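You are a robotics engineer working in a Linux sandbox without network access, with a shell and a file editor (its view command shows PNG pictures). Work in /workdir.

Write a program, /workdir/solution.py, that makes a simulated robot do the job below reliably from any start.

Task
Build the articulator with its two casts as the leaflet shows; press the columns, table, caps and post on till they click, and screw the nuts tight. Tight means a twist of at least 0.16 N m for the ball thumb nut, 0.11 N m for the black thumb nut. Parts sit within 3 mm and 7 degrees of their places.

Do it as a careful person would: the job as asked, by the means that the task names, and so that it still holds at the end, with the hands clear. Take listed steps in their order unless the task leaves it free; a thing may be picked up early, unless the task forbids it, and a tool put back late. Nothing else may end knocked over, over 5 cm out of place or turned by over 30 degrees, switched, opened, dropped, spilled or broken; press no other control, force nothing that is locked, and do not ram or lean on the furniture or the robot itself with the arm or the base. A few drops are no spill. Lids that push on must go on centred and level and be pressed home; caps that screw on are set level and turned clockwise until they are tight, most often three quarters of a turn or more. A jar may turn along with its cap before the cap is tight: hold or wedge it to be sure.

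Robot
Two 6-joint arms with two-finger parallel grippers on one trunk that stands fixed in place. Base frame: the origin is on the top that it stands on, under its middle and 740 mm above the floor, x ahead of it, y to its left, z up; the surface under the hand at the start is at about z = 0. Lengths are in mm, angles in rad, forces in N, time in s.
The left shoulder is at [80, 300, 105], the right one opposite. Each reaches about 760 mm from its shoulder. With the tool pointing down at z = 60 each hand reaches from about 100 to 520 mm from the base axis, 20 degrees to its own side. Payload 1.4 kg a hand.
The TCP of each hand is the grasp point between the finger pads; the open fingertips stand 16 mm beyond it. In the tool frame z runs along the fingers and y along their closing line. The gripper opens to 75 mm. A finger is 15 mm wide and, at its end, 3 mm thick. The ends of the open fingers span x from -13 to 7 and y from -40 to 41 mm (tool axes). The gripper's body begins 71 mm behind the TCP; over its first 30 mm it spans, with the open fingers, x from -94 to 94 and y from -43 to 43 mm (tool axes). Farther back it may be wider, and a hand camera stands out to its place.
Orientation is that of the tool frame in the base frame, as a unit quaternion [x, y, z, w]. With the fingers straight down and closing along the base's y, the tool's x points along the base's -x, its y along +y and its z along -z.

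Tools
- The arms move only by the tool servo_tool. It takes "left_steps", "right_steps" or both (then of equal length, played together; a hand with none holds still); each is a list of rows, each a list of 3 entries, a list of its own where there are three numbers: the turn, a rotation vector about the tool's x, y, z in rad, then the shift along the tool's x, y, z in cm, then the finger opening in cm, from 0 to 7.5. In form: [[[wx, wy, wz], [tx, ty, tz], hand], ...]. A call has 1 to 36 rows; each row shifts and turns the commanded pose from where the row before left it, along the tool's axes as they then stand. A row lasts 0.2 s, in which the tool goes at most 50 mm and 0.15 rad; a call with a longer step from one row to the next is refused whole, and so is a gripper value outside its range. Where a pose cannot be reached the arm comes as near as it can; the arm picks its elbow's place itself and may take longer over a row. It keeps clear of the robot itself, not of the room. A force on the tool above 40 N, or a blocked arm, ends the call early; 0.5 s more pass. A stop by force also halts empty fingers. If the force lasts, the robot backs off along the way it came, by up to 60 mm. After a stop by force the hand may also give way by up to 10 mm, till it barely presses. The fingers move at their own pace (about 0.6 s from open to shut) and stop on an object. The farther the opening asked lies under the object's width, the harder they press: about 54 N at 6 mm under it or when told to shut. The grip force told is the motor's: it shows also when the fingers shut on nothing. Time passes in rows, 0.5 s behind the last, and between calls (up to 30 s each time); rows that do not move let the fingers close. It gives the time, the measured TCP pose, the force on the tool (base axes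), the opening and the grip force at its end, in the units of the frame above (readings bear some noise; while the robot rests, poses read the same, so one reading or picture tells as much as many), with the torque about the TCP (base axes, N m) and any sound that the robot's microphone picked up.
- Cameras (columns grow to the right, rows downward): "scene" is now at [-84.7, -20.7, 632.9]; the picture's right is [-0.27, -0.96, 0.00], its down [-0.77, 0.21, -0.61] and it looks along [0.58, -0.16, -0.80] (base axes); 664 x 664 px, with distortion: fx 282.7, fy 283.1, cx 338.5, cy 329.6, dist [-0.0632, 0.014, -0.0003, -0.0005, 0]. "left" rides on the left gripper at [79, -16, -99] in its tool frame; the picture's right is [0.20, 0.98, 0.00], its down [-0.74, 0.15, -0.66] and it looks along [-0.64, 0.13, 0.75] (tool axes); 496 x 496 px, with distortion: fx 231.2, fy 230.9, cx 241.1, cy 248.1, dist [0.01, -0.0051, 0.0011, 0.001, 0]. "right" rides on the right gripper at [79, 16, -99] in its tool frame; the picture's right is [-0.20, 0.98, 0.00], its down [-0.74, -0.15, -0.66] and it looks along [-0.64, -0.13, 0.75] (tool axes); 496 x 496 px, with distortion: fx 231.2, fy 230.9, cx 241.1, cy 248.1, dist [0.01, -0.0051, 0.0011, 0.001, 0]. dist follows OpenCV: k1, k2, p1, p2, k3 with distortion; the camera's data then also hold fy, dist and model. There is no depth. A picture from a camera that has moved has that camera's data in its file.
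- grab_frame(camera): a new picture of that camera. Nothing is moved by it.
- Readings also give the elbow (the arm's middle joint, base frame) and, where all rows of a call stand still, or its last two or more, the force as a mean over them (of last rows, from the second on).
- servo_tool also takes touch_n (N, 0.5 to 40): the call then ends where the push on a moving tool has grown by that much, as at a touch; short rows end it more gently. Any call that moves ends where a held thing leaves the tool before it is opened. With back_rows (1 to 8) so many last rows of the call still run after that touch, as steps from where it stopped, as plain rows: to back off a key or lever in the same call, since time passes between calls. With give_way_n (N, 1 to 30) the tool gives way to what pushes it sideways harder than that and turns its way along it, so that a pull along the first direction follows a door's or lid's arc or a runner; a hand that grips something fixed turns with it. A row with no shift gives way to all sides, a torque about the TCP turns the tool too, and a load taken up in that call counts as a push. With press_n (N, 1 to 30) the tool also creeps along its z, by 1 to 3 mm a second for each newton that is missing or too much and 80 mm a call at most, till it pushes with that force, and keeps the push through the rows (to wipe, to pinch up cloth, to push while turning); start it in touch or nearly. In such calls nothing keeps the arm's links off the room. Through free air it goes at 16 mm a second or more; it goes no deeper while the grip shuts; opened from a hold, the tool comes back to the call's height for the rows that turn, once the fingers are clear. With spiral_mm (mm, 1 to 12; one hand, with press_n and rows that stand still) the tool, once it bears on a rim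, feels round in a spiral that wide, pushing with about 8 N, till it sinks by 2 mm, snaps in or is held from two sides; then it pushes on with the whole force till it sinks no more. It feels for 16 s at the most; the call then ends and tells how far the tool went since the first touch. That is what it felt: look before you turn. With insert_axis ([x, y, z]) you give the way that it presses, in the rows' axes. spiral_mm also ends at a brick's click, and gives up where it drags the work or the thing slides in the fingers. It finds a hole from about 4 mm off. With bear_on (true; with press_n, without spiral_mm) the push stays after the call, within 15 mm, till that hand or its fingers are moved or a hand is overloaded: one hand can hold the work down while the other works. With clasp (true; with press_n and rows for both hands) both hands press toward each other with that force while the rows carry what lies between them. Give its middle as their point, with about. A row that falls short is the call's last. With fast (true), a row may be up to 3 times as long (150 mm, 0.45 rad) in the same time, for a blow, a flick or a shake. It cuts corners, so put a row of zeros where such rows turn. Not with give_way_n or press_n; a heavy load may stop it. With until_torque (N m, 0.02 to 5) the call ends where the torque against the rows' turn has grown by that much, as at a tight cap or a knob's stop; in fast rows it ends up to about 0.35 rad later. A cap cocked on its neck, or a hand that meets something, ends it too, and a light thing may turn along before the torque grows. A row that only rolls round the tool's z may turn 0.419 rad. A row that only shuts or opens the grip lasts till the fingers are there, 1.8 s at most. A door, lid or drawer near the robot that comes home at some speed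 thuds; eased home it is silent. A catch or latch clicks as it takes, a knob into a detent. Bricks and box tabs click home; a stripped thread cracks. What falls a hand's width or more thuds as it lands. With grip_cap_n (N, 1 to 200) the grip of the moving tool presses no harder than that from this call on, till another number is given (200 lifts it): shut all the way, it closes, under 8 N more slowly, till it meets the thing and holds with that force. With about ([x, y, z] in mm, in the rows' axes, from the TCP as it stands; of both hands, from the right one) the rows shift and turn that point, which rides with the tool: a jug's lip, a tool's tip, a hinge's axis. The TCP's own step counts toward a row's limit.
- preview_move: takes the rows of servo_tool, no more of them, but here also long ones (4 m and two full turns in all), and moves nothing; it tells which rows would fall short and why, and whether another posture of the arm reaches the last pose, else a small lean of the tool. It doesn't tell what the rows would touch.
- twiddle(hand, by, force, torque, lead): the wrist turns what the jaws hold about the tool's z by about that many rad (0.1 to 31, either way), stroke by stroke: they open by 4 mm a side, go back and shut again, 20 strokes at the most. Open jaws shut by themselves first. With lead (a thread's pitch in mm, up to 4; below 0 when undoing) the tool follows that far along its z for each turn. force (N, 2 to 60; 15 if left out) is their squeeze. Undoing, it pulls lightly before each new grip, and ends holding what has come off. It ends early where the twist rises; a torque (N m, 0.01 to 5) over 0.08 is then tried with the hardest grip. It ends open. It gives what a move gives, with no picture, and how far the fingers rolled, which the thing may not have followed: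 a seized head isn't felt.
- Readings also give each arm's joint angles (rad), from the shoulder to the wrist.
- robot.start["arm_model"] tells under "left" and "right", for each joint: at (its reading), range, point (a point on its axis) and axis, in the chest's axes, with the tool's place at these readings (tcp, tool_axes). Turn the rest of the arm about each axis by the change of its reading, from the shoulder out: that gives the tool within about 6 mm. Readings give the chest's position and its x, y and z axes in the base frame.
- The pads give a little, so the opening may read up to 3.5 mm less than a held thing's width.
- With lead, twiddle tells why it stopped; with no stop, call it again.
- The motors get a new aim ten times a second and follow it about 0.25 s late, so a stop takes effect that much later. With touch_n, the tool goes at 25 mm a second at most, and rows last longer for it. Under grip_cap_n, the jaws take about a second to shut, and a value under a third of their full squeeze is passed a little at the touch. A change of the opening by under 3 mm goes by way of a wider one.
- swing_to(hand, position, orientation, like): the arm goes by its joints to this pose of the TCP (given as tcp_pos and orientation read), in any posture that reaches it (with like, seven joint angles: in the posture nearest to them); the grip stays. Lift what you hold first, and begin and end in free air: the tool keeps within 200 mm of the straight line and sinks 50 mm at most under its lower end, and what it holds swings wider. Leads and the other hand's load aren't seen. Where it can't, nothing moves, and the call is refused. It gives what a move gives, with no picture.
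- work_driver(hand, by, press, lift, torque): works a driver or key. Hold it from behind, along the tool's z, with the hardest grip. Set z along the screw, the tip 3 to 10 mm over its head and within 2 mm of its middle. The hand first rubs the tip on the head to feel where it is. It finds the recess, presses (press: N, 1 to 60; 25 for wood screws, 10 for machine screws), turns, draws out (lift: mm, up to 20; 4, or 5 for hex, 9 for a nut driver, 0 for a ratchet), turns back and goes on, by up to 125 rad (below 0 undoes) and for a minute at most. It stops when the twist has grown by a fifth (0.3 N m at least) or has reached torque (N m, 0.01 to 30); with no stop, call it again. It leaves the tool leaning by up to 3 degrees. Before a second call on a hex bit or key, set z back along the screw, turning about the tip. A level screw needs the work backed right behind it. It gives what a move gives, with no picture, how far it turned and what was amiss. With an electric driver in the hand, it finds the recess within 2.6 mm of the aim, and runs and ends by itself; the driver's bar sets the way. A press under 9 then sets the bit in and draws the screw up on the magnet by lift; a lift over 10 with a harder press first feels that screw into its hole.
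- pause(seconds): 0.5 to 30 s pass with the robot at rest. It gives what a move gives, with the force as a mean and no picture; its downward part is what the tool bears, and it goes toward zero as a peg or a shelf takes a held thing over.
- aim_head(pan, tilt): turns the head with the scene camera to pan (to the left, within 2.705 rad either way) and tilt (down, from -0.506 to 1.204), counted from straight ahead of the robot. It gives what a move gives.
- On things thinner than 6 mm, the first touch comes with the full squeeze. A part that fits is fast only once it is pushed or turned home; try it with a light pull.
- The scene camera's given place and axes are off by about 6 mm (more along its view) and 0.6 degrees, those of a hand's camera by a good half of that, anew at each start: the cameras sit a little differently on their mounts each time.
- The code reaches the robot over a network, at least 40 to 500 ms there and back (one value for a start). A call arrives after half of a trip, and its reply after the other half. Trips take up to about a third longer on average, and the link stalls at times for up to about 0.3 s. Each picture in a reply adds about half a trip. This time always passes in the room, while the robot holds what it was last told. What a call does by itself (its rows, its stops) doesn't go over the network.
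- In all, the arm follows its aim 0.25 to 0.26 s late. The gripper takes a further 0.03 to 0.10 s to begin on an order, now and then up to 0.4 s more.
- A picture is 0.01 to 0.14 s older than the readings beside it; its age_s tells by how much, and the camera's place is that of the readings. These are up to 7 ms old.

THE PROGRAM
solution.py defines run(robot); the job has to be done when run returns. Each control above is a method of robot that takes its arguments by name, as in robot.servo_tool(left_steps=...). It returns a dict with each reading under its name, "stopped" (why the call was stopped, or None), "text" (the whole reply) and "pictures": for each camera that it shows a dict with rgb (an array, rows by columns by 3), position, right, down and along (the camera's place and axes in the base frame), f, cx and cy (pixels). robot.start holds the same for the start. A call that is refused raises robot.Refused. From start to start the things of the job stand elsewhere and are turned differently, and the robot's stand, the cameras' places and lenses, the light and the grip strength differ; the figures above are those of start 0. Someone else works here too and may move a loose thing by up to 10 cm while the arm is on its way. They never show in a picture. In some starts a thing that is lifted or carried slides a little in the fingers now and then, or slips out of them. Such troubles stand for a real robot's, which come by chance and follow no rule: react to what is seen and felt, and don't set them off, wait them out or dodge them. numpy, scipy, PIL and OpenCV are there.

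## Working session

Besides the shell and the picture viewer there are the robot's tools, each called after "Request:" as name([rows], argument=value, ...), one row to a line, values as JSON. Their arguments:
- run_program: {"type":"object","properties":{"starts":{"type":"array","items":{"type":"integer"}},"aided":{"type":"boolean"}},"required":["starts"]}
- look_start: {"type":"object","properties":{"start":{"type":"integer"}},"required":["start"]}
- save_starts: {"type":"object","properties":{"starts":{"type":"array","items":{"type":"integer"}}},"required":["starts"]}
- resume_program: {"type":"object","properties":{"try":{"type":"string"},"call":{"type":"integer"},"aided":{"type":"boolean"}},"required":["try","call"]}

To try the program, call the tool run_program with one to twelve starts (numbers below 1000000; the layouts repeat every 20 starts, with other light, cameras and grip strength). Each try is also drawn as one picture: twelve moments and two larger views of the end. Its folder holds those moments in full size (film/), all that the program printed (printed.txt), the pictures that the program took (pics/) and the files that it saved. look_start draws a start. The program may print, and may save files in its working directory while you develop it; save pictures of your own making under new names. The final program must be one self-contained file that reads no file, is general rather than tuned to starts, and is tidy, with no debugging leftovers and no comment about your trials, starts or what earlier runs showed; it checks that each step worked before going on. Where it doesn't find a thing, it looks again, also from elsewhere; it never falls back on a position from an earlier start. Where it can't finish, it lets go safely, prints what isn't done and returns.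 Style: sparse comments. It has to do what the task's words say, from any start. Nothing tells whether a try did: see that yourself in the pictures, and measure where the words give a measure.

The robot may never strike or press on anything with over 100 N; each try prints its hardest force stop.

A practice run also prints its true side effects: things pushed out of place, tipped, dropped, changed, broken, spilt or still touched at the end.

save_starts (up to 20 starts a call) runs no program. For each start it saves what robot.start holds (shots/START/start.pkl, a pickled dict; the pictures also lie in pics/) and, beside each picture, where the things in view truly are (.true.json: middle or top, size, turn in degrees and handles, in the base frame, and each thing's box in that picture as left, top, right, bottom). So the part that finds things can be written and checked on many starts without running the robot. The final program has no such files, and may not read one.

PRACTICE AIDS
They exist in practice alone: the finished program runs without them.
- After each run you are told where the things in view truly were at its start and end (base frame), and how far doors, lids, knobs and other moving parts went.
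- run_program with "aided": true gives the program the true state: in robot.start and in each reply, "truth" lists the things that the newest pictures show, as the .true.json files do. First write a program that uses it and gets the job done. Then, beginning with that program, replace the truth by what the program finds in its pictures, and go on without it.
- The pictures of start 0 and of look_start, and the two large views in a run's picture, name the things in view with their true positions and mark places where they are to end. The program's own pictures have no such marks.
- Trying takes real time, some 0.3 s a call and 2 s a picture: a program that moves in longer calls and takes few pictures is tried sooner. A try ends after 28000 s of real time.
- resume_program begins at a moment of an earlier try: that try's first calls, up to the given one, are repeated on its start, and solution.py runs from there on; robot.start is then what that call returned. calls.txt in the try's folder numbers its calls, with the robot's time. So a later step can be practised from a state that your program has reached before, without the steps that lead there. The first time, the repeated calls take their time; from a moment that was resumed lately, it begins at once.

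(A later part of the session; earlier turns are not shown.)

```bash
cd /workdir; ls; ls src dev; wc -l src/*.py; cat src/a_geom.py src/b_arm.py src/c_cam.py
```

```text
dev
pics
runs
shots
solution.py
src
start0
dev:
C.pkl
C2.pkl
V.pkl
X.npy
ba.py
ba2.py
base0.py
build.py
c12.pkl
cam.py
col.pkl
dims.json
fing.py
fing2.py
fr.py
fr2.py
k0.py
k1.py
k2.py
k3.py
lg.sh
lib.py
m1.py
m2.py
m3.py
m4.py
models.py
ortho.py
ov.py
rect.py
sheet.py
sim.py
t1.py
t10.py
t11.py
t12.py
t13.py
t2.py
t3.py
t4.py
t5.py
t6.py
t7.py
t8.py
t9.py
wrap.py
x0.npy
zoom.py

src:
a_geom.py
b_arm.py
c_cam.py
d_parts.py
e_world.py
f_view.py
g_arms.py
h_plan.py
i_eyes.py
j_job.py
  285 src/a_geom.py
   57 src/b_arm.py
  105 src/c_cam.py
  176 src/d_parts.py
  191 src/e_world.py
  286 src/f_view.py
  177 src/g_arms.py
   72 src/h_plan.py
   96 src/i_eyes.py
  193 src/j_job.py
 1638 total
"""Builds the dental articulator of the leaflet.

Every part has a small solid model. The models' edges are fitted to the pictures in one Kalman
filter that also learns how far the arms and cameras lie from their readings.
Lengths are in mm. A part's frame has z up from its foot and x toward the articulator's hinge.
"""
from collections import Counter, namedtuple
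from functools import cached_property, lru_cache
from itertools import product

import cv2
import numpy as np
from scipy.spatial import ConvexHull
from scipy.spatial.transform import Rotation

HANDS = ('left', 'right')
UP = np.array([0., 0., 1.])


# ---------------------------------------------------------------- rigid motions

def rot(vector):
    return cv2.Rodrigues(np.asarray(vector, float))[0]


def rotvec(matrix):
    return cv2.Rodrigues(matrix[:3, :3])[0].ravel()


def cross(a, b):
    return a[..., [1, 2, 0]] * b[..., [2, 0, 1]] - a[..., [2, 0, 1]] * b[..., [1, 2, 0]]


def pose(position=(0, 0, 0), matrix=None):
    T = np.eye(4)
    T[:3, 3] = position
    if matrix is not None:
        T[:3, :3] = matrix
    return T


def flat(x=0., y=0., z=0., yaw=0.):
    return pose((x, y, z), rot(UP * yaw))


def inv(T):
    return pose(-T[:3, :3].T @ T[:3, 3], T[:3, :3].T)


def carry(T, points):
    return np.asarray(points, float) @ T[:3, :3].T + T[:3, 3]


def nudge(T, step):
    """T shifted by step[:3] and turned about its own origin by step[3:], both in outer axes."""
    return pose(T[:3, 3] + step[:3], rot(step[3:]) @ T[:3, :3])


def between(A, B):
    """The step that nudges A to B."""
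    return np.concatenate([B[:3, 3] - A[:3, 3], rotvec(B[:3, :3] @ A[:3, :3].T)])


def skew(v):
    return np.array([[0, -v[2], v[1]], [v[2], 0, -v[0]], [-v[1], v[0], 0]])


def lever(offset):
    """Maps a step of a body about one point to the same step about a point at this offset."""
    A = np.eye(6)
    A[:3, 3:] = -skew(offset)
    return A


def turned(matrix):
    A = np.zeros((6, 6))
    A[:3, :3] = A[3:, 3:] = matrix[:3, :3]
    return A


def unit(v):
    return v / np.maximum(np.linalg.norm(v, axis=-1, keepdims=True), 1e-9)


def norm(v):
    return float(np.dot(v, v)) ** .5


def yaw_of(T):
    return np.arctan2(T[1, 0], T[0, 0])


def tilt_of(T):
    return np.arccos(np.clip(T[2, 2], -1, 1))


def heading(vector):
    return np.arctan2(vector[1], vector[0])


def wrap(angle):
    return (angle + np.pi) % (2 * np.pi) - np.pi


# ---------------------------------------------------------------- solid models

def circle(radius, x=0., y=0., n=32):
    a = np.arange(n) * 2 * np.pi / n
    return np.c_[x + radius * np.cos(a), y + radius * np.sin(a)]


def rounded(x0, x1, y0, y1, radius):
    corners = ((x1, y1, -1, -1), (x0, y1, 1, -1), (x0, y0, 1, 1), (x1, y0, -1, 1))
    return np.array([(x + radius * (i + np.cos(a)), y + radius * (j + np.sin(a)))
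                     for k, (x, y, i, j) in enumerate(corners)
                     for a in (k + np.linspace(0, 1, 5)) * np.pi / 2])


def mirrored(half):
    """A counter-clockwise outline from its left half, listed from the rear to the front."""
    return np.array(list(half) + [(x, -y) for x, y in half[::-1] if y], float)


def box(x0, x1, y0, y1, z0, z1):
    return np.array(list(product((x0, x1), (y0, y1), (z0, z1))), float)


def thinned(points, cell):
    return np.unique(np.floor(points / cell), axis=0, return_index=True)[1]


Solid = namedtuple('Solid', 'planes middle radius colour hull pad')


class Shape:
    """Convex solids, and sample points on every edge that a picture could show."""

    def __init__(self, spacing=2.):
        self.spacing, self.solids, self.rows = spacing, [], [np.empty((0, 13))]

    def hull(self, points, colour='black', pad=0.):
        """A convex solid; pad is the room that it wants around it."""
        hull = ConvexHull(points)
        middle = (hull.min_bound + hull.max_bound) / 2
        self.solids.append(Solid(np.unique(np.round(hull.equations, 5), axis=0), middle,
                                 np.linalg.norm(hull.points - middle, axis=1).max(), colour, hull, pad))
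        return self

    def edges(self, a, b, n1, n2, sharp):
        """Edges from a to b between faces n1 and n2; blunt ones show only on the outline."""
        a, b, n1, n2 = np.broadcast_arrays(*map(np.atleast_2d, (a, b, n1, n2)))
        length = np.linalg.norm(b - a, axis=1)
        count = np.ceil(length / self.spacing).astype(int)
        i = np.repeat(np.arange(len(a)), count)
        share = (np.arange(len(i)) - (np.cumsum(count) - count)[i] + 0.5) / count[i]
        self.rows.append(np.c_[a[i] + (b - a)[i] * share[:, None], ((b - a) / count[:, None])[i],
                               n1[i], n2[i], np.broadcast_to(sharp, len(a))[i]])
        return self

    def loft(self, levels, colour, rims=None):
        """A solid through outlines [(z, polygon)]; rims lists the outlines that show as edges."""
        V = np.array([np.c_[p, np.full(len(p), z)] for z, p in levels])
        ahead = np.roll(V, -1, axis=1)
        faces = unit(cross(ahead[:-1] - V[:-1] + ahead[1:] - V[1:], V[1:] - V[:-1]))
        ends = np.broadcast_to(UP, (1,) + V.shape[1:])
        stack = np.concatenate([-ends, faces, ends])
        for k in range(len(V)):
            if rims is None or k in rims:
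                self.edges(V[k], ahead[k], stack[k], stack[k + 1], True)
            elif 0 < k < len(V) - 1 or k == len(V) - 1:
                self.edges(V[k], ahead[k], stack[k], stack[k + 1], False)
        for k, side in enumerate(faces):
            self.edges(V[k], V[k + 1], np.roll(side, 1, axis=0), side, False)
        return self.hull(V.reshape(-1, 3), colour)

    def prism(self, outline, z0, z1, colour, rims=None):
        return self.loft([(z0, outline), (z1, outline)], colour, rims)

    def lathe(self, profile, colour, x=0., y=0., rims=None):
        n = 32 if max(r for r, _ in profile) > 5 else 16
        return self.loft([(z, circle(r, x, y, n)) for r, z in profile], colour, rims)

    def rod(self, radius, z0, z1, colour, x=0., y=0., rims=None):
        return self.lathe([(radius, z0), (radius, z1)], colour, x, y, rims)

    def peg(self, radius, z0, z1, x=0., y=0., colour='steel', nose=3.):
        return self.lathe([(radius, z0), (radius, z1 - nose), (radius * .5, z1)], colour, x, y, rims=())

    def mark(self, outline, z):
        a = np.c_[outline, np.full(len(outline), z)]
        return self.edges(a, np.roll(a, -1, axis=0), UP, UP, True)

    def hole(self, radius, z, x=0., y=0.):
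        return self.mark(circle(radius, x, y, 16 if radius < 6 else 40), z)

    def done(self):
        rows = np.concatenate(self.rows)
        self.point, self.step, self.n1, self.n2 = (rows[:, i:i + 3] for i in (0, 3, 6, 9))
        self.sharp = rows[:, 12] > 0
        self.corners = np.concatenate([s.hull.points for s in self.solids])
        self.low, self.high = self.corners.min(0), self.corners.max(0)
        self.middle = (self.low + self.high) / 2
        self.radius = np.linalg.norm(self.corners - self.middle, axis=1).max()
        return self

    @cached_property
    def skin(self):
        """Points all over the surface, their normals and their colours."""
        found, chance = [], np.random.default_rng(0)
        for k, solid in enumerate(self.solids):
            a, b, c = solid.hull.points[solid.hull.simplices].transpose(1, 0, 2)
            area = np.linalg.norm(cross(b - a, c - a), axis=1) / 2
            i = chance.choice(len(area), int(area.sum() / self.spacing ** 2) + 8, p=area / area.sum())
            u, v, w = chance.dirichlet(np.ones(3), len(i)).T[..., None]
            found.append(np.c_[u * a[i] + v * b[i] + w * c[i], solid.hull.equations[i, :3], np.full(len(i), k)])
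        found = np.concatenate(found)
        for solid in self.solids:
            found = found[((found[:, :3] + .3 * found[:, 3:6]) @ solid.planes[:, :3].T + solid.planes[:, 3]).max(1) > 0]
        found = found[thinned(found[:, :3], 2 * self.spacing)]
        return found[:, :3], found[:, 3:6], np.array([s.colour for s in self.solids])[found[:, 6].astype(int)]

    @cached_property
    def colour(self):
        """The colour that shows most from above."""
        colours, counts = np.unique(self.skin[2][self.skin[1][:, 2] > -.5], return_counts=True)
        return colours[counts.argmax()]

    @cached_property
    def cloud(self):
        points = np.r_[self.corners, self.point, self.skin[0]]
        return points[thinned(points, 2 * self.spacing)]

    @cached_property
    def centre(self):
        """The centre of mass."""
        corners = np.concatenate([np.insert(s.hull.points[s.hull.simplices], 0, s.hull.points.mean(0), axis=1) for s in self.solids])
        return np.average(corners.mean(1), axis=0, weights=abs(np.linalg.det(corners[:, 1:] - corners[:, :1])))

    def settle(self, ups):
        """Where each upward direction, given in the shape's frame, points once the shape has tipped to rest."""
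        arms = self.corners[ConvexHull(self.corners).vertices] - self.centre
        for step in np.r_[np.full(50, .06), np.geomspace(.06, .002, 30)]:
            foot = arms[(ups @ arms.T).argmin(1)]
            ups = unit(ups + step * unit(foot - (foot * ups).sum(1, keepdims=True) * ups))
        return ups

    def lying(self, matrix):
        """The pose with these axes in which the shape touches z = 0 with its middle over the origin."""
        return pose(-(matrix @ self.middle) * (1, 1, 0) - (self.corners @ matrix[2]).min() * UP, matrix)

    def showing(self, eye):
        """Indices of the samples that lie on an edge as seen from eye."""
        view = unit(eye - self.point)
        a, b = (self.n1 * view).sum(1), (self.n2 * view).sum(1)
        return np.flatnonzero((a * b < 0) | (self.sharp & (a > .1) & (b > .1)))

    def hides(self, eye, points, margin=-0.25):
        """Which of the points the shape hides from eye."""
        hidden = np.zeros(len(points), bool)
        ray = points - eye
        way = unit(ray)

        def near(index, middle, radius):
            along = way[index] @ (middle - eye)
            return index[(middle - eye) @ (middle - eye) - along ** 2 < (radius + max(margin, 0)) ** 2]

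        close = near(np.arange(len(points)), self.middle, self.radius)
        for planes, middle, radius, *_ in self.solids if len(close) else ():
            i = near(close, middle, radius)
            if len(i):
                rate = ray[i] @ planes[:, :3].T
                t = (margin - planes[:, :3] @ eye - planes[:, 3]) / np.where(abs(rate) < 1e-9, 1e-9, rate)
                enter = np.where(rate < -1e-9, t, 0).max(1)
                hidden[i] |= (enter > 0) & (enter < np.where(rate >= -1e-9, t, 1).min(1, initial=1))
        return hidden

    def distance(self, points, reach=25.):
        """A lower bound of the points' least distance from the padded shape."""
        least = reach
        points = points[((points > self.low - reach - 10) & (points < self.high + reach + 10)).all(1)]
        for solid in self.solids if len(points) else ():
            near = points[((points - solid.middle) ** 2).sum(1) < (solid.radius + solid.pad + max(least, 0)) ** 2]
            if len(near):
                least = min(least, (near @ solid.planes[:, :3].T + solid.planes[:, 3]).max(1).min() - solid.pad)
        return least

# ---------------------------------------------------------------- arm kinematics

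class Chain:
    """The six turning joints of one arm."""
    JOINTS = [0, 1, 3, 4, 5, 6]
    MASSES = np.array([1.4, 1., .8, .8]) * (np.arange(6)[:, None] <= (1, 2, 3, 5))

    def __init__(self, model, chest):
        self.at, self.range, self.point, axis = (np.array(model[k], float)[self.JOINTS]
                                                 for k in ('at', 'range', 'point', 'axis'))
        self.axis, self.point = unit(axis), self.point + chest
        u, _, v = np.linalg.svd(np.array(model['tool_axes'], float).T)
        self.tool = pose(np.array(model['tcp']) + chest, u @ v)
        self.twist = np.zeros((6, 4, 4))
        self.twist[:, :3, :3], self.twist[:, :3, 3] = [skew(a) for a in self.axis], cross(self.point, self.axis)

    def forward(self, q):
        """The tool's pose, its Jacobian, and a point on each joint's axis."""
        angle = (q - self.at)[:, None, None]
        links = np.eye(4) + np.sin(angle) * self.twist + (1 - np.cos(angle)) * (self.twist @ self.twist)
        for i in range(1, 6):
            links[i] = links[i - 1] @ links[i]
        axes = (links[:, :3, :3] @ self.axis[:, :, None])[..., 0]
        points = (links[:, :3, :3] @ self.point[:, :, None])[..., 0] + links[:, :3, 3]
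        T = links[5] @ self.tool
        return T, np.concatenate([cross(axes, T[:3, 3] - points).T, axes.T]), points

    def solve(self, T, q=None):
        """Joint angles for the pose, or None where the arm is too short."""
        if q is None:
            q = np.array([0, .3, 1.6, 1., np.pi / 2, 0])
            out = carry(T, (-43, 0, -167)) - self.point[0]
            q[0] = np.arctan2(out[1], out[0]) * self.axis[0, 2]
            now, J, _ = self.forward(q)
            x = T[:3, 0] - J[3:, 5] * (J[3:, 5] @ T[:3, 0])
            q[5] = np.arctan2(cross(now[:3, 0], x) @ J[3:, 5], now[:3, 0] @ x)
        for _ in range(16):
            now, J, _ = self.forward(q)
            error = between(now, T)
            if norm(error[:3]) < .02 and norm(error[3:]) < 1e-4:
                return q if q[2] > .3 else None
            step = np.linalg.solve(J + 1e-6 * np.eye(6), error)
            if q[2] < .1:
                break
            q = q + step * min(1, .5 / abs(step).max())
        return None

    def room(self, q):
        """How far the joints are from their ends."""
        return -1. if q is None else min((q - self.range[:, 0]).min(), (self.range[:, 1] - q).min())

    def weight(self, q):
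        """Roughly the torque of gravity on each joint, in N m."""
        T, J, points = self.forward(q)
        centres = np.array([(points[1] + points[2]) / 2, (points[2] + points[3]) / 2, points[4], carry(T, (-43, 0, -90))])
        return (cross(self.MASSES @ centres - self.MASSES.sum(1)[:, None] * points, UP) * J[3:].T).sum(1) * -.0098

# ---------------------------------------------------------------- pictures

# Redness and yellowness with their spreads, and the range of brightness, in the light that makes the board BOARD_COLOUR.
TINTS = {'black': (1, -1.5, 2.2, 3, 0, 62), 'blue': (-10, -40, 5, 11, 10, 110), 'board': (-3, -9, 2.2, 3, 35, 110),
         'brass': (6, 17, 4, 8, 18, 170), 'green': (-24, 8, 7, 4.5, 20, 170), 'orange': (20, 25, 6, 7, 35, 180),
         'pink': (27, 7, 7, 4.5, 25, 160), 'red': (37, 18, 11, 6.5, 10, 140), 'sand': (4, 12, 2.5, 4, 55, 200),
         'sky': (-3, -6, 3, 5, 30, 180), 'steel': (0, -2.5, 3, 3.5, 45, 300), 'teal': (-25, -15, 8, 4.5, 25, 180),
         'white': (0, -1, 2.5, 3.5, 62, 300), 'wood': (7.5, 11, 2.2, 3.5, 40, 150), 'yellow': (6, 31, 4, 8, 50, 190)}
BOARD_COLOUR = np.array([62., 70., 88.])


class Picture:
    """One camera frame with its lens, and the edge measures that the fitting needs."""
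    BINS = 8

    def __init__(self, data):
        self.rgb = np.asarray(data['rgb'])
        self.size = self.rgb.shape[0]
        self.focal = np.array([data['f'], data.get('fy', data['f'])])
        self.centre = np.array([data['cx'], data['cy']])
        self.dist = np.array(data.get('dist', np.zeros(5)), float)
        u, _, v = np.linalg.svd(np.array([data['right'], data['down'], data['along']], float).T)
        self.told = pose(data['position'], u @ v)
        self.image = cv2.GaussianBlur(self.rgb.astype(np.float32), (0, 0), 0.6)
        self.balance(np.array([128, 130, 134]) / np.median(self.image[::4, ::4].reshape(-1, 3), axis=0))

    def project(self, local):
        x, y = np.moveaxis(local[..., :2] / np.maximum(local[..., 2:], 1.), -1, 0)
        k1, k2, p1, p2, _ = self.dist
        r2 = np.minimum(x * x + y * y, 4.)
        gain = 1 + r2 * (k1 + k2 * r2)
        return np.stack([x * gain + 2 * p1 * x * y + p2 * (r2 + 2 * x * x),
                         y * gain + p1 * (r2 + 2 * y * y) + 2 * p2 * x * y], -1) * self.focal + self.centre

    def inside(self, pixels, border=5):
        return ((pixels > border) & (pixels < self.size - 1 - border)).all(-1)

    def sample(self, pixels, how=cv2.INTER_LINEAR):
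        grid = np.asarray(pixels, np.float32)
        grid = grid.reshape(len(grid), -1, 2)
        out = [cv2.remap(self.image, g, None, how, borderMode=cv2.BORDER_REPLICATE)
               for g in np.array_split(grid, len(grid) // 30000 + 1)]
        return np.concatenate(out).reshape(np.shape(pixels)[:-1] + (3,))

    def cells(self, pixels):
        u, v = np.moveaxis(np.clip(pixels + .5, 0, self.size - 1).astype(np.int32), -1, 0)
        return v * self.size + u

    def balance(self, gain):
        r, g, b = (self.image * gain.astype(np.float32)).reshape(-1, 3).T
        total = r + g + b
        self.hues, self.maps = (100 * (r - g) / (total + 30), 50 * (r + g - 2 * b) / (total + 30), total / 3), {}

    def tint(self, colour):
        """How well every pixel fits a colour (0 to 1)."""
        if colour not in self.maps:
            (a, b, light), (a0, b0, da, db, dark, bright) = self.hues, TINTS[colour]
            off = ((a - a0) / da) ** 2 + ((b - b0) / db) ** 2 + (np.maximum(np.maximum(dark - light, light - bright), 0) / 8) ** 2
            self.maps[colour] = 1 / (1 + (off / 3) ** 2)
        return self.maps[colour]

    def tint_score(self, pixels, colours):
        cells = self.cells(pixels)
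        return sum(self.tint(c)[cells[..., colours == c]].sum(-1) for c in set(colours)) / max(len(colours), 1)

    def edge_score(self, pixels, normals, weights, blur):
        bins = np.rint(np.arctan2(normals[..., 1], normals[..., 0]) / np.pi * self.BINS).astype(np.int32) % self.BINS
        return self.edge_map(blur).ravel()[bins * self.size ** 2 + self.cells(pixels)] @ (weights / weights.sum())

    def edge_map(self, blur):
        """For each edge direction, how much every pixel looks like such an edge (0 to 1)."""
        if blur not in self.maps:
            gx, gy = (cv2.Sobel(self.image, cv2.CV_32F, *d, scale=1 / 8) for d in ((1, 0), (0, 1)))
            xx, xy, yy = (gx * gx).sum(2), (gx * gy).sum(2), (gy * gy).sum(2)
            size = np.sqrt(xx + yy)
            around = cv2.dilate(size, np.ones((3, 3)))
            strength = size / (around + 4) * (size / (around + 1e-3)) ** 2
            angle = np.arctan2(2 * xy, xx - yy)
            layers = [strength * np.maximum(np.cos(angle - k * 2 * np.pi / self.BINS), 0) ** 2
                      for k in range(self.BINS)]
            grow = np.ones((2 * int(blur // 2) + 1,) * 2)
            self.maps[blur] = np.array([cv2.GaussianBlur(cv2.dilate(m.astype(np.float32), grow), (0, 0), .7 * blur)
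                                        for m in layers])
        return self.maps[blur]

    def find_edges(self, pixels, normals, reach):
        """Offset along each normal to the likeliest edge, its strength and its step in brightness."""
        offsets = np.arange(-reach - 1, reach + 1.01, 0.5)
        along = normals[:, ::-1] * (1, -1)
        line = pixels[:, None] + offsets[None, :, None] * normals[:, None]
        profile = sum(self.sample(line + s * along[:, None], cv2.INTER_CUBIC) for s in (-.7, .7)) / 2
        slope = profile[:, 2:] - profile[:, :-2]
        size = np.linalg.norm(slope, axis=2)
        mid, before, after = size[:, 1:-1], size[:, :-2], size[:, 2:]
        offsets = offsets[2:-2]
        peak = np.where((mid >= before) & (mid > after), mid, 0)
        k = (np.sqrt(peak) * np.exp(-.5 * (offsets / (.6 * reach)) ** 2)).argmax(1)
        i = np.arange(len(k))
        bend = np.minimum(before[i, k] + after[i, k] - 2 * mid[i, k], -1e-6)
        offset = offsets[k] + np.clip(.25 * (before[i, k] - after[i, k]) / bend, -.25, .25)
        near, far = profile[i, np.maximum(k - 1, 0)], profile[i, np.minimum(k + 5, profile.shape[1] - 1)]
        contrast = (far - near).sum(1) / ((far + near).sum(1) + 1)
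        return offset, peak[i, k], contrast
```

```bash
cd /workdir; cat src/d_parts.py src/e_world.py
```

```text
# ---------------------------------------------------------------- the kit and the hands

PLATE = mirrored([(27.4, 22), (17.95, 31.9), (-7.95, 27.9), (-23.35, 14.95), (-27.35, 0)])
ARCH = mirrored([(21.8, 24.5), (-7.5, 13.7), (-12, 10.4), (-14.8, 6.2), (-16, 2)])
SIDES = (1, -1)


def ridge(shape, half_width, z0, z1, colour, rims):
    """Adds a band that follows the dental arch."""
    way = unit(np.diff(ARCH, axis=0))
    normal = np.c_[way[:, 1], -way[:, 0]]
    mitre = (normal[1:] + normal[:-1]) / (1 + (normal[1:] * normal[:-1]).sum(1))[:, None]
    out = np.r_[normal[:1], mitre, normal[-1:]] * half_width
    line = {(side, z): np.c_[ARCH + side * out, np.full(len(ARCH), z)] for side in SIDES for z in (z0, z1)}
    for i in range(len(way)):
        shape.hull(np.concatenate([points[i:i + 2] for points in line.values()]), colour)
    for (side, z), points in line.items() if rims else ():
        shape.edges(points[:-1], points[1:], side * np.c_[normal, np.zeros(len(way))], UP * np.sign(z - (z0 + z1) / 2), True)
    return shape


def base_shape():
    shape = Shape().prism(rounded(-21.3, 21.3, -74.8, 74.8, 8.6), 0, 17.4, 'white')
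    shape.prism(mirrored([(-21.3, 45.7), (-79.7, 35.9), (-135.1, 20)]), 0, 17.4, 'white')
    for side, colour in zip(SIDES, ('red', 'blue')):
        shape.rod(14.5, 17, 17.5, colour, 0, 55 * side, rims=()).hole(14.5, 17.5, 0, 55 * side)
        shape.peg(4, 17.4, 31, 0, 55 * side)
    return shape.peg(3.6, 17.4, 25, -42).peg(2.6, 17.4, 25, -76).peg(3, 17.4, 26, -118)


def column_shape(colour):
    return Shape().rod(9.35, 0, 66.7, colour).peg(3, 66.7, 86)


def bar_shape():
    shape = Shape().prism(rounded(-10.9, 10.9, -67.9, 67.9, 6), 0, 10, 'steel')
    for y in (-55, -28, 28, 55):
        shape.hole(3.6, 10, 0, y)
    return shape


def ball_nut_shape():
    ball = [(5 * np.cos(a), 27.5 + 5 * np.sin(a)) for a in np.linspace(-1, 1.45, 9)]
    shape = Shape().rod(11.65, 0, 12.7, 'brass').lathe([(5.4, 12.7), (2.9, 16)], 'steel', rims=(0,))
    return shape.rod(2.8, 16, 23.3, 'steel', rims=()).lathe(ball, 'steel', rims=())


def green_shape():
    shape = Shape().prism(PLATE, 0, 8.7, 'green').hole(4.2, 8.7, 18).hole(3.2, 8.7, -16)
    return shape.peg(3.1, 8.7, 15.8, 8, 16, 'green').peg(3.1, 8.7, 15.8, 8, -16, 'green')


def lower_shape():
    shape = Shape().prism(PLATE, 0, 14.4, 'white').prism(PLATE, 14.4, 27.2, 'sand', rims=(1,))
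    return ridge(shape, 4.5, 27.2, 40, 'sand', False)


def upper_shape():
    shape = Shape().prism(PLATE, 12.7, 25.1, 'sky').prism(PLATE, 25.1, 39.6, 'white', rims=(1,))
    shape.peg(3.1, 39.6, 47, 8, 16, 'white').peg(3.1, 39.6, 47, 8, -16, 'white')
    return ridge(shape, 4.5, 0, 12.7, 'sky', False)


def orange_shape():
    shape = Shape().prism(PLATE, 0, 8.7, 'orange').hole(3.5, 8.7, 8, 16).hole(3.5, 8.7, 8, -16)
    return shape.peg(3, 8.7, 16.7, 19).peg(2.5, 8.7, 27, -5.6, nose=1)


def frame_shape():
    shape = Shape().prism(mirrored([(13, 67.9), (-13, 67.9)]), 0, 10, 'steel')
    shape.prism(mirrored([(-13, 22), (-129.9, 11.9)]), 0, 10, 'steel')
    shape.rows = [rows[(abs(rows[:, 0] + 13) > .01) | (abs(rows[:, 1]) > 21.99)] for rows in shape.rows]
    for side in SIDES:
        shape.prism(rounded(-12.5, 12.5, 55 * side - 12.5, 55 * side + 12.5, 1.5), 10, 16.5, 'black')
        shape.peg(3, 16.5, 24.5, 0, 55 * side).hole(3.1, 10, 0, 28 * side)
    return shape.peg(3, 10, 18).hole(4, 10, -41).hole(4, 10, -66).hole(4.6, 10, -118)


def lock_pin_shape():
    return Shape().rod(6.9, 41, 57, 'yellow').lathe([(1.2, 0), (2.4, 3), (2.4, 41)], 'steel', rims=())


def incisal_pin_shape():
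    shape = Shape().lathe([(1.5, 0), (3.9, 6), (3.9, 104)], 'steel', rims=())
    return shape.rod(6.9, 104, 122, 'steel').peg(3, 122, 130)


def knob_shape(radius, height, colour, chamfer=.05):
    return Shape().lathe([(radius, 0), (radius, height - chamfer), (radius - chamfer, height)], colour, rims=(0, 2))


# A grip is its middle (x, y), the heights that the pads may cover, the closing direction (None: any) and the width.
Grip = namedtuple('Grip', 'x y low high way width')
# A part sits at seat on another, meets it depth mm earlier, and looks the same in so many turns (0: round).
Part = namedtuple('Part', 'shape on seat depth joint turns grips')


def round_part(shape, on, seat, depth, joint, low, high, width):
    return Part(shape.done(), on, seat, depth, joint, 0, [Grip(0, 0, low, high, None, width)])


def plate_part(shape, on, seat, depth, low, high):
    return Part(shape.done(), on, seat, depth, 'rest', 1, [
        Grip(8, 0, low, high, np.pi / 2, 63.8), Grip(0, 0, low, high, 0, 55),
        Grip(2, 3.7, low, high, .84, 61.2), Grip(2, -3.7, low, high, -.84, 61.2)])


PARTS = {
    'red column': round_part(column_shape('red'), 'base', (0, 55, 18.3), 13, 'click', 40, 66, 18.8),
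    'blue column': round_part(column_shape('blue'), 'base', (0, -55, 18.3), 13, 'click', 40, 66, 18.8),
    'cross bar': Part(bar_shape().done(), 'base', (0, 0, 85.8), 18.3, 'rest', 2, [Grip(0, 0, 1.8, 10, 0, 22)]),
    'left ball nut': round_part(ball_nut_shape(), 'red column', (0, 0, 77.7), 8.3, 'screw', 2.5, 12.5, 23.3),
    'right ball nut': round_part(ball_nut_shape(), 'blue column', (0, 0, 77.7), 8.3, 'screw', 2.5, 12.5, 23.3),
    'green plate': plate_part(green_shape(), 'base', (-60, 0, 18), 7.5, 1.8, 8.7),
    'incisal table': round_part(knob_shape(15.9, 11.8, 'black', 1), 'base', (-118, 0, 18), 8.5, 'click', 2, 11, 32),
    'lower cast': plate_part(lower_shape(), 'green plate', (0, 0, 8.8), 7.2, 17, 27),
    'wax bite': Part(ridge(Shape(), 7.85, 0, 11, 'pink', True).done(), 'lower cast', (-1.5, 0, 36), 4, 'rest', 1,
                     [Grip(8, 19.4 * side, 2, 11, 1.924 * side, 15.8) for side in SIDES]),
    'upper cast': plate_part(upper_shape(), 'lower cast', (0, 0, 43), 4, 22, 39),
    'orange plate': plate_part(orange_shape(), 'upper cast', (0, 0, 39.7), 7.4, 1.8, 8.7),
    'upper frame': Part(frame_shape().done(), 'base', (0, 0, 118), 18, 'rest', 1, [Grip(-36, 0, 2, 10, np.pi / 2, 41)]),
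    'black nut': round_part(knob_shape(14.6, 13.7, 'black', .75), 'orange plate', (-5.8, 0, 18.7), 8.3, 'screw', 2.5, 13, 29.3),
    'post': round_part(knob_shape(7.47, 32.9, 'white'), 'upper frame', (0, 0, 10), 8, 'click', 14, 32, 15),
    'left teal cap': round_part(knob_shape(11.05, 11.9, 'teal', .65), 'upper frame', (0, 55, 16.5), 8, 'click', 2, 11, 22.3),
    'right teal cap': round_part(knob_shape(11.05, 11.9, 'teal', .65), 'upper frame', (0, -55, 16.5), 8, 'click', 2, 11, 22.3),
    'incisal pin': round_part(incisal_pin_shape(), 'upper frame', (-118, 0, -88.4), 98.4, 'pin', 105, 122, 13.8),
    'left lock pin': round_part(lock_pin_shape(), 'upper frame', (0, 28, -31), 41, 'pin', 44, 57, 13.8),
    'right lock pin': round_part(lock_pin_shape(), 'upper frame', (0, -28, -31), 41, 'pin', 44, 57, 13.8),
    'red cap': round_part(knob_shape(8.87, 11.9, 'red'), 'incisal pin', (0, 0, 122), 8, 'click', 2, 11, 17.8),
}
BOARD = Shape(5).prism(rounded(-149.6, 149.6, -349.6, 349.6, 12), -8, 0, 'board').done()
SHAPES = {'board': BOARD, 'base': base_shape().done(), 'rack': Shape().prism(rounded(-12, 12, -55, 55, 3.3), 0, 34, 'wood').done(),
          **{name: part.shape for name, part in PARTS.items()}}
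TURNS = {'board': 2, 'base': 1, 'rack': 2, **{name: part.turns for name, part in PARTS.items()}}
PINS = [name for name, part in PARTS.items() if part.joint == 'pin']
PLAIN = ['incisal table', 'black nut', 'post', 'left teal cap', 'right teal cap', 'red cap']
RACK_HOLES = (-40, 0, 40)
THREAD = 6.6
TIGHT = {'left ball nut': .16, 'right ball nut': .16, 'black nut': .11}
COVERS = {'left ball nut': 'cross bar', 'lower cast': 'green plate', 'wax bite': 'lower cast', 'upper cast': 'wax bite',
          'orange plate': 'upper cast', 'upper frame': 'orange plate', 'black nut': 'upper frame', 'red cap': 'incisal pin'}


@lru_cache(None)
def rests(name):
    """The poses in which a thing can lie on level ground, upright first."""
    ups, found = SHAPES[name].settle(unit(np.random.default_rng(0).normal(size=(300, 3)))), []
    if TURNS[name] == 0:
        ups = np.c_[np.hypot(ups[:, 0], ups[:, 1]), 0 * ups[:, 0], ups[:, 2]]
    for up in ups[np.argsort(-ups[:, 2])]:
        if (ups @ up > .995).sum() > 2 and all(up @ other < .99 for other in found):
            found.append(up)
    return [SHAPES[name].lying(rot(unit(cross(up, UP) + (0, 1e-6, 0)) * np.arccos(np.clip(up[2], -1, 1)) * (up[2] < .999))) for up in found]


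FINGER = ((16.3, -4.7, 2.6), (2.9, -17, 4.9), (-11.6, -27, 7.4), (-49.4, -54, 23.3), (-60, -64, 26))


@lru_cache(None)
def hand_shape(hand, gap):
    """The gripper with its camera in the tool frame; the edges are the fingers' outlines."""
    shape, eye = Shape(), np.array([79., -16. if hand == 'left' else 16., -99.])
    for side in SIDES:
        slices = [box(back, 6.2, side * gap / 2, side * (gap / 2 + thick), z, z) for z, back, thick in FINGER]
        for near, far, pad in zip(slices, slices[1:], (0, 1.5, 2.5, 4)):
            shape.hull(np.r_[near, far], pad=pad)
        outline = np.array([(-26, 0, -10.1), (-17, 0, 2.9), (-4.7, 0, 16.3), (5, 0, 16.3), (6, 2.6, 16.3),
                            (6.35, 7.4, -11.65), (6.2, 23.3, -49.4)]) * (1, side, 1) + (0, side * gap / 2, 0)
        i = np.array([0, 1, 3, 4, 5])
        shape.edges(outline[i], outline[i + 1], unit(eye), unit(eye), True)
    shape.hull(box(-88, 7, -gap / 2 - 26, gap / 2 + 26, -72, -59), pad=4).hull(box(-94, 8, -43, 43, -101, -59), pad=4)
    shape.hull(box(-80, -6, -37, 37, -215, -101), pad=8)
    shape.hull(np.r_[box(-17, 17, -18, 18, -22, 14) + eye, box(-6, -6, -12, 12, -150, -110)], pad=8)
    return shape.done()


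# ---------------------------------------------------------------- the filter

def spread(shift, lift, tip, twist):
    """Standard deviations of a pose step: sideways, up, tipping and about the upright."""
    return np.array([shift, shift, lift, tip, tip, twist], float)


class Node:
    """A pose in the frame of a parent, with six error states from index on."""

    def __init__(self, name, index, shape=None):
        self.name, self.shape, self.states = name, shape, slice(index, index + 6)
        self.parent, self.local, self.known = None, np.eye(4), False


class World:
    """Where the things, hands and cameras truly are, with one covariance over all of it."""
    PLAY = np.array([.002, .002, .0025, .003, .003, .003])

    def __init__(self, start, shapes):
        names = list(shapes) + ['scene'] + [hand + end for hand in HANDS for end in (' camera', ' foot')]
        self.nodes = {name: Node(name, 6 * i, shapes.get(name)) for i, name in enumerate(names)}
        self.errors = {hand: slice(6 * len(names) + 18 * i, 6 * len(names) + 18 * i + 18) for i, hand in enumerate(HANDS)}
        self.size = 6 * len(names) + 36
        self.cover = np.zeros((self.size, self.size))
        self.chains = {hand: Chain(start['arm_model'][hand], np.array(start['chest position'])) for hand in HANDS}
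        self.joint_errors = {hand: np.zeros((3, 6)) for hand in HANDS}
        self.q, self.read, self.gap, self.mounts, self.located = {}, {}, {}, {}, {}
        self.sense(start)
        for hand in HANDS:
            self.joint_errors[hand][1, 3] = .005
            self.loosen(hand + ' foot', (8, 4, 3, .008, .014, 0), self.chains[hand].point[1])
            sigma = np.r_[.012, .018, .02, .038, .03, .04, 0, .0007, .0015, .006, .005, 0, self.PLAY]
            self.cover[self.errors[hand], self.errors[hand]] = np.diag(sigma ** 2)
            self.mounts[hand] = inv(self.read[hand]) @ Picture(start['pictures'][hand]).told
            self.put(hand + ' camera', hand, self.mounts[hand], (3.2, 2.2, 3.4, .005, .005, .005))

    def sense(self, reply):
        for hand in HANDS:
            self.q.setdefault(hand, np.array(reply[hand + '_joint angles'])[Chain.JOINTS])
            T = pose(reply[hand + '_tcp_pos'], Rotation.from_quat(reply[hand + '_orientation']).as_matrix())
            self.follow(hand, T, np.array(reply[hand + '_joint angles'])[Chain.JOINTS])
            self.gap[hand] = reply[hand + '_finger_gap']

    def follow(self, hand, T, q):
        """Takes in a read pose. What the joints err beyond offset and sag fades as they travel."""
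        exact = self.chains[hand].solve(T, q)
        q = exact if exact is not None and abs(exact - q).max() < .1 else q
        travel = abs(q - self.q[hand])
        keep = np.exp(-travel / .4 - travel.max() / .6 - .05 * (travel.max() > .002))
        play = np.arange(self.errors[hand].stop - 6, self.errors[hand].stop)
        self.joint_errors[hand] = self.joint_errors[hand] * [np.ones(6), np.ones(6), keep]
        self.cover[play] *= keep[:, None]
        self.cover[:, play] *= keep
        self.cover[play, play] += self.PLAY ** 2 * (1 - keep ** 2)
        self.read[hand], self.q[hand], self.located = T, q, {}

    def joints(self, hand, T, near=None):
        """The joint readings at which the hand truly has the pose T; None out of reach."""
        q = self.chains[hand].solve(inv(self.nodes[hand + ' foot'].local) @ T, near)
        return None if q is None else q - self.slack(hand, q - self.joint_errors[hand][0])

    def tool(self, hand, q):
        """The true pose of the hand at the joint readings q, and its joints' places."""
        foot = self.nodes[hand + ' foot'].local
        T, _, joints = self.chains[hand].forward(q + self.slack(hand, q))
        return foot @ T, carry(foot, joints)

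    def slack(self, hand, q):
        """How far the joints truly stand from the readings q."""
        offset, sag, play = self.joint_errors[hand]
        return offset + sag * self.chains[hand].weight(q) + play * np.exp(-abs(q - self.q[hand]).max() / .4)

    def at(self, name):
        return self.locate(name)[0]

    def locate(self, name):
        """The pose in the base frame and its Jacobian over the states."""
        if name not in self.located:
            self.located[name] = self.work_out(name)
        return self.located[name]

    def work_out(self, name):
        J = np.zeros((6, self.size))
        if name is None:
            return np.eye(4), J
        if name in HANDS:
            q, chain = self.q[name], self.chains[name]
            T, Jq, _ = chain.forward(q + self.slack(name, q))
            foot, J = self.locate(name + ' foot')
            J = lever(foot[:3, :3] @ T[:3, 3]) @ J
            J[:, self.errors[name]] = turned(foot) @ np.c_[Jq, Jq * chain.weight(q), Jq]
            return foot @ T, J
        node = self.nodes[name]
        parent, J = self.locate(node.parent)
        T = parent @ node.local
        J = lever(T[:3, 3] - parent[:3, 3]) @ J
        J[:, node.states] = turned(parent)
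        return T, J

    def relative(self, name, parent):
        (T, J), (P, Jp) = self.locate(name), self.locate(parent)
        return inv(P) @ T, turned(P).T @ (J - lever(T[:3, 3] - P[:3, 3]) @ Jp)

    def doubt(self, name, parent):
        J = self.relative(name, parent)[1]
        return np.sqrt(np.maximum(((J @ self.cover) * J).sum(1), 0))

    def put(self, name, parent, local, sigma):
        node = self.nodes[name]
        node.parent, node.local, node.known, self.located = parent, local, True, {}
        self.cover[node.states] = self.cover[:, node.states] = 0
        self.loosen(name, sigma)

    def forget(self, name):
        """Marks a thing as missing; it keeps its last place as a hint."""
        self.attach(name, 'board')
        self.nodes[name].known = False

    def loosen(self, name, sigma, about=(0, 0, 0)):
        node = self.nodes[name]
        A = lever(-node.local[:3, :3] @ np.asarray(about, float))
        self.cover[node.states, node.states] += A @ np.diag(np.square(sigma)) @ A.T

    def loosen_alone(self, name, sigma):
        """Loosens a thing without what lies on it."""
        children = [n for n, node in self.nodes.items() if node.parent == name]
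        for child in children:
            self.attach(child, None)
        self.loosen(name, sigma)
        for child in children:
            self.attach(child, name)

    def attach(self, name, parent):
        node = self.nodes[name]
        node.local, J = self.relative(name, parent)
        node.parent, self.located = parent, {}
        self.cover[node.states] = J @ self.cover
        self.cover[:, node.states] = self.cover @ J.T

    def expect(self, name, parent, local, sigma):
        """Takes in that name lies about there in the parent's frame."""
        now, J = self.relative(name, parent)
        gain = self.cover @ J.T @ np.linalg.inv(J @ self.cover @ J.T + np.diag(np.square(sigma)))
        self.apply(gain @ between(now, local))
        self.cover = self.cover - gain @ J @ self.cover

    def apply(self, step):
        self.located = {}
        for node in self.nodes.values():
            node.local = nudge(node.local, step[node.states])
        for hand in HANDS:
            self.joint_errors[hand] = self.joint_errors[hand] + step[self.errors[hand]].reshape(3, 6)

    def save(self):
        return [(n.parent, n.local, n.known) for n in self.nodes.values()], dict(self.joint_errors), self.cover.copy()

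    def restore(self, saved):
        for node, state in zip(self.nodes.values(), saved[0]):
            node.parent, node.local, node.known = state
        self.joint_errors, self.cover, self.located = dict(saved[1]), saved[2].copy(), {}

    def things(self):
        return [name for name, node in self.nodes.items() if node.shape and self.known(name)]

    def known(self, name):
        return name not in self.nodes or (self.nodes[name].known and self.known(self.nodes[name].parent))

    def root(self, name):
        """The loose thing that name is a part of, or lies on."""
        parent = self.nodes[name].parent if name in self.nodes else None
        return self.root(parent) if parent in SHAPES and parent != 'board' else name

    def family(self, name):
        return [name] + [kin for n, node in self.nodes.items() if node.parent == name and node.known and node.shape for kin in self.family(n)]

    def shape(self, name):
        return hand_shape(name, round(self.gap[name])) if name in HANDS else self.nodes[name].shape

    def rods(self, hand, q=None):
        """The arm's links, each as two ends and a radius."""
        p = self.tool(hand, self.q[hand] if q is None else q)[1]
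        return [(p[0] - 60 * UP, p[1], 50), (p[1], p[2], 45), (p[2], p[3], 45), (p[3], p[5], 42)]

    def limbs(self, hand):
        shape, ball = Shape(8), unit(np.r_[box(-1, 1, -1, 1, -1, 1), np.eye(3), -np.eye(3)])
        for a, b, radius in self.rods(hand):
            shape.hull(np.r_[a + (radius + 12) * ball, b + (radius + 12) * ball])
        return shape.done()
```

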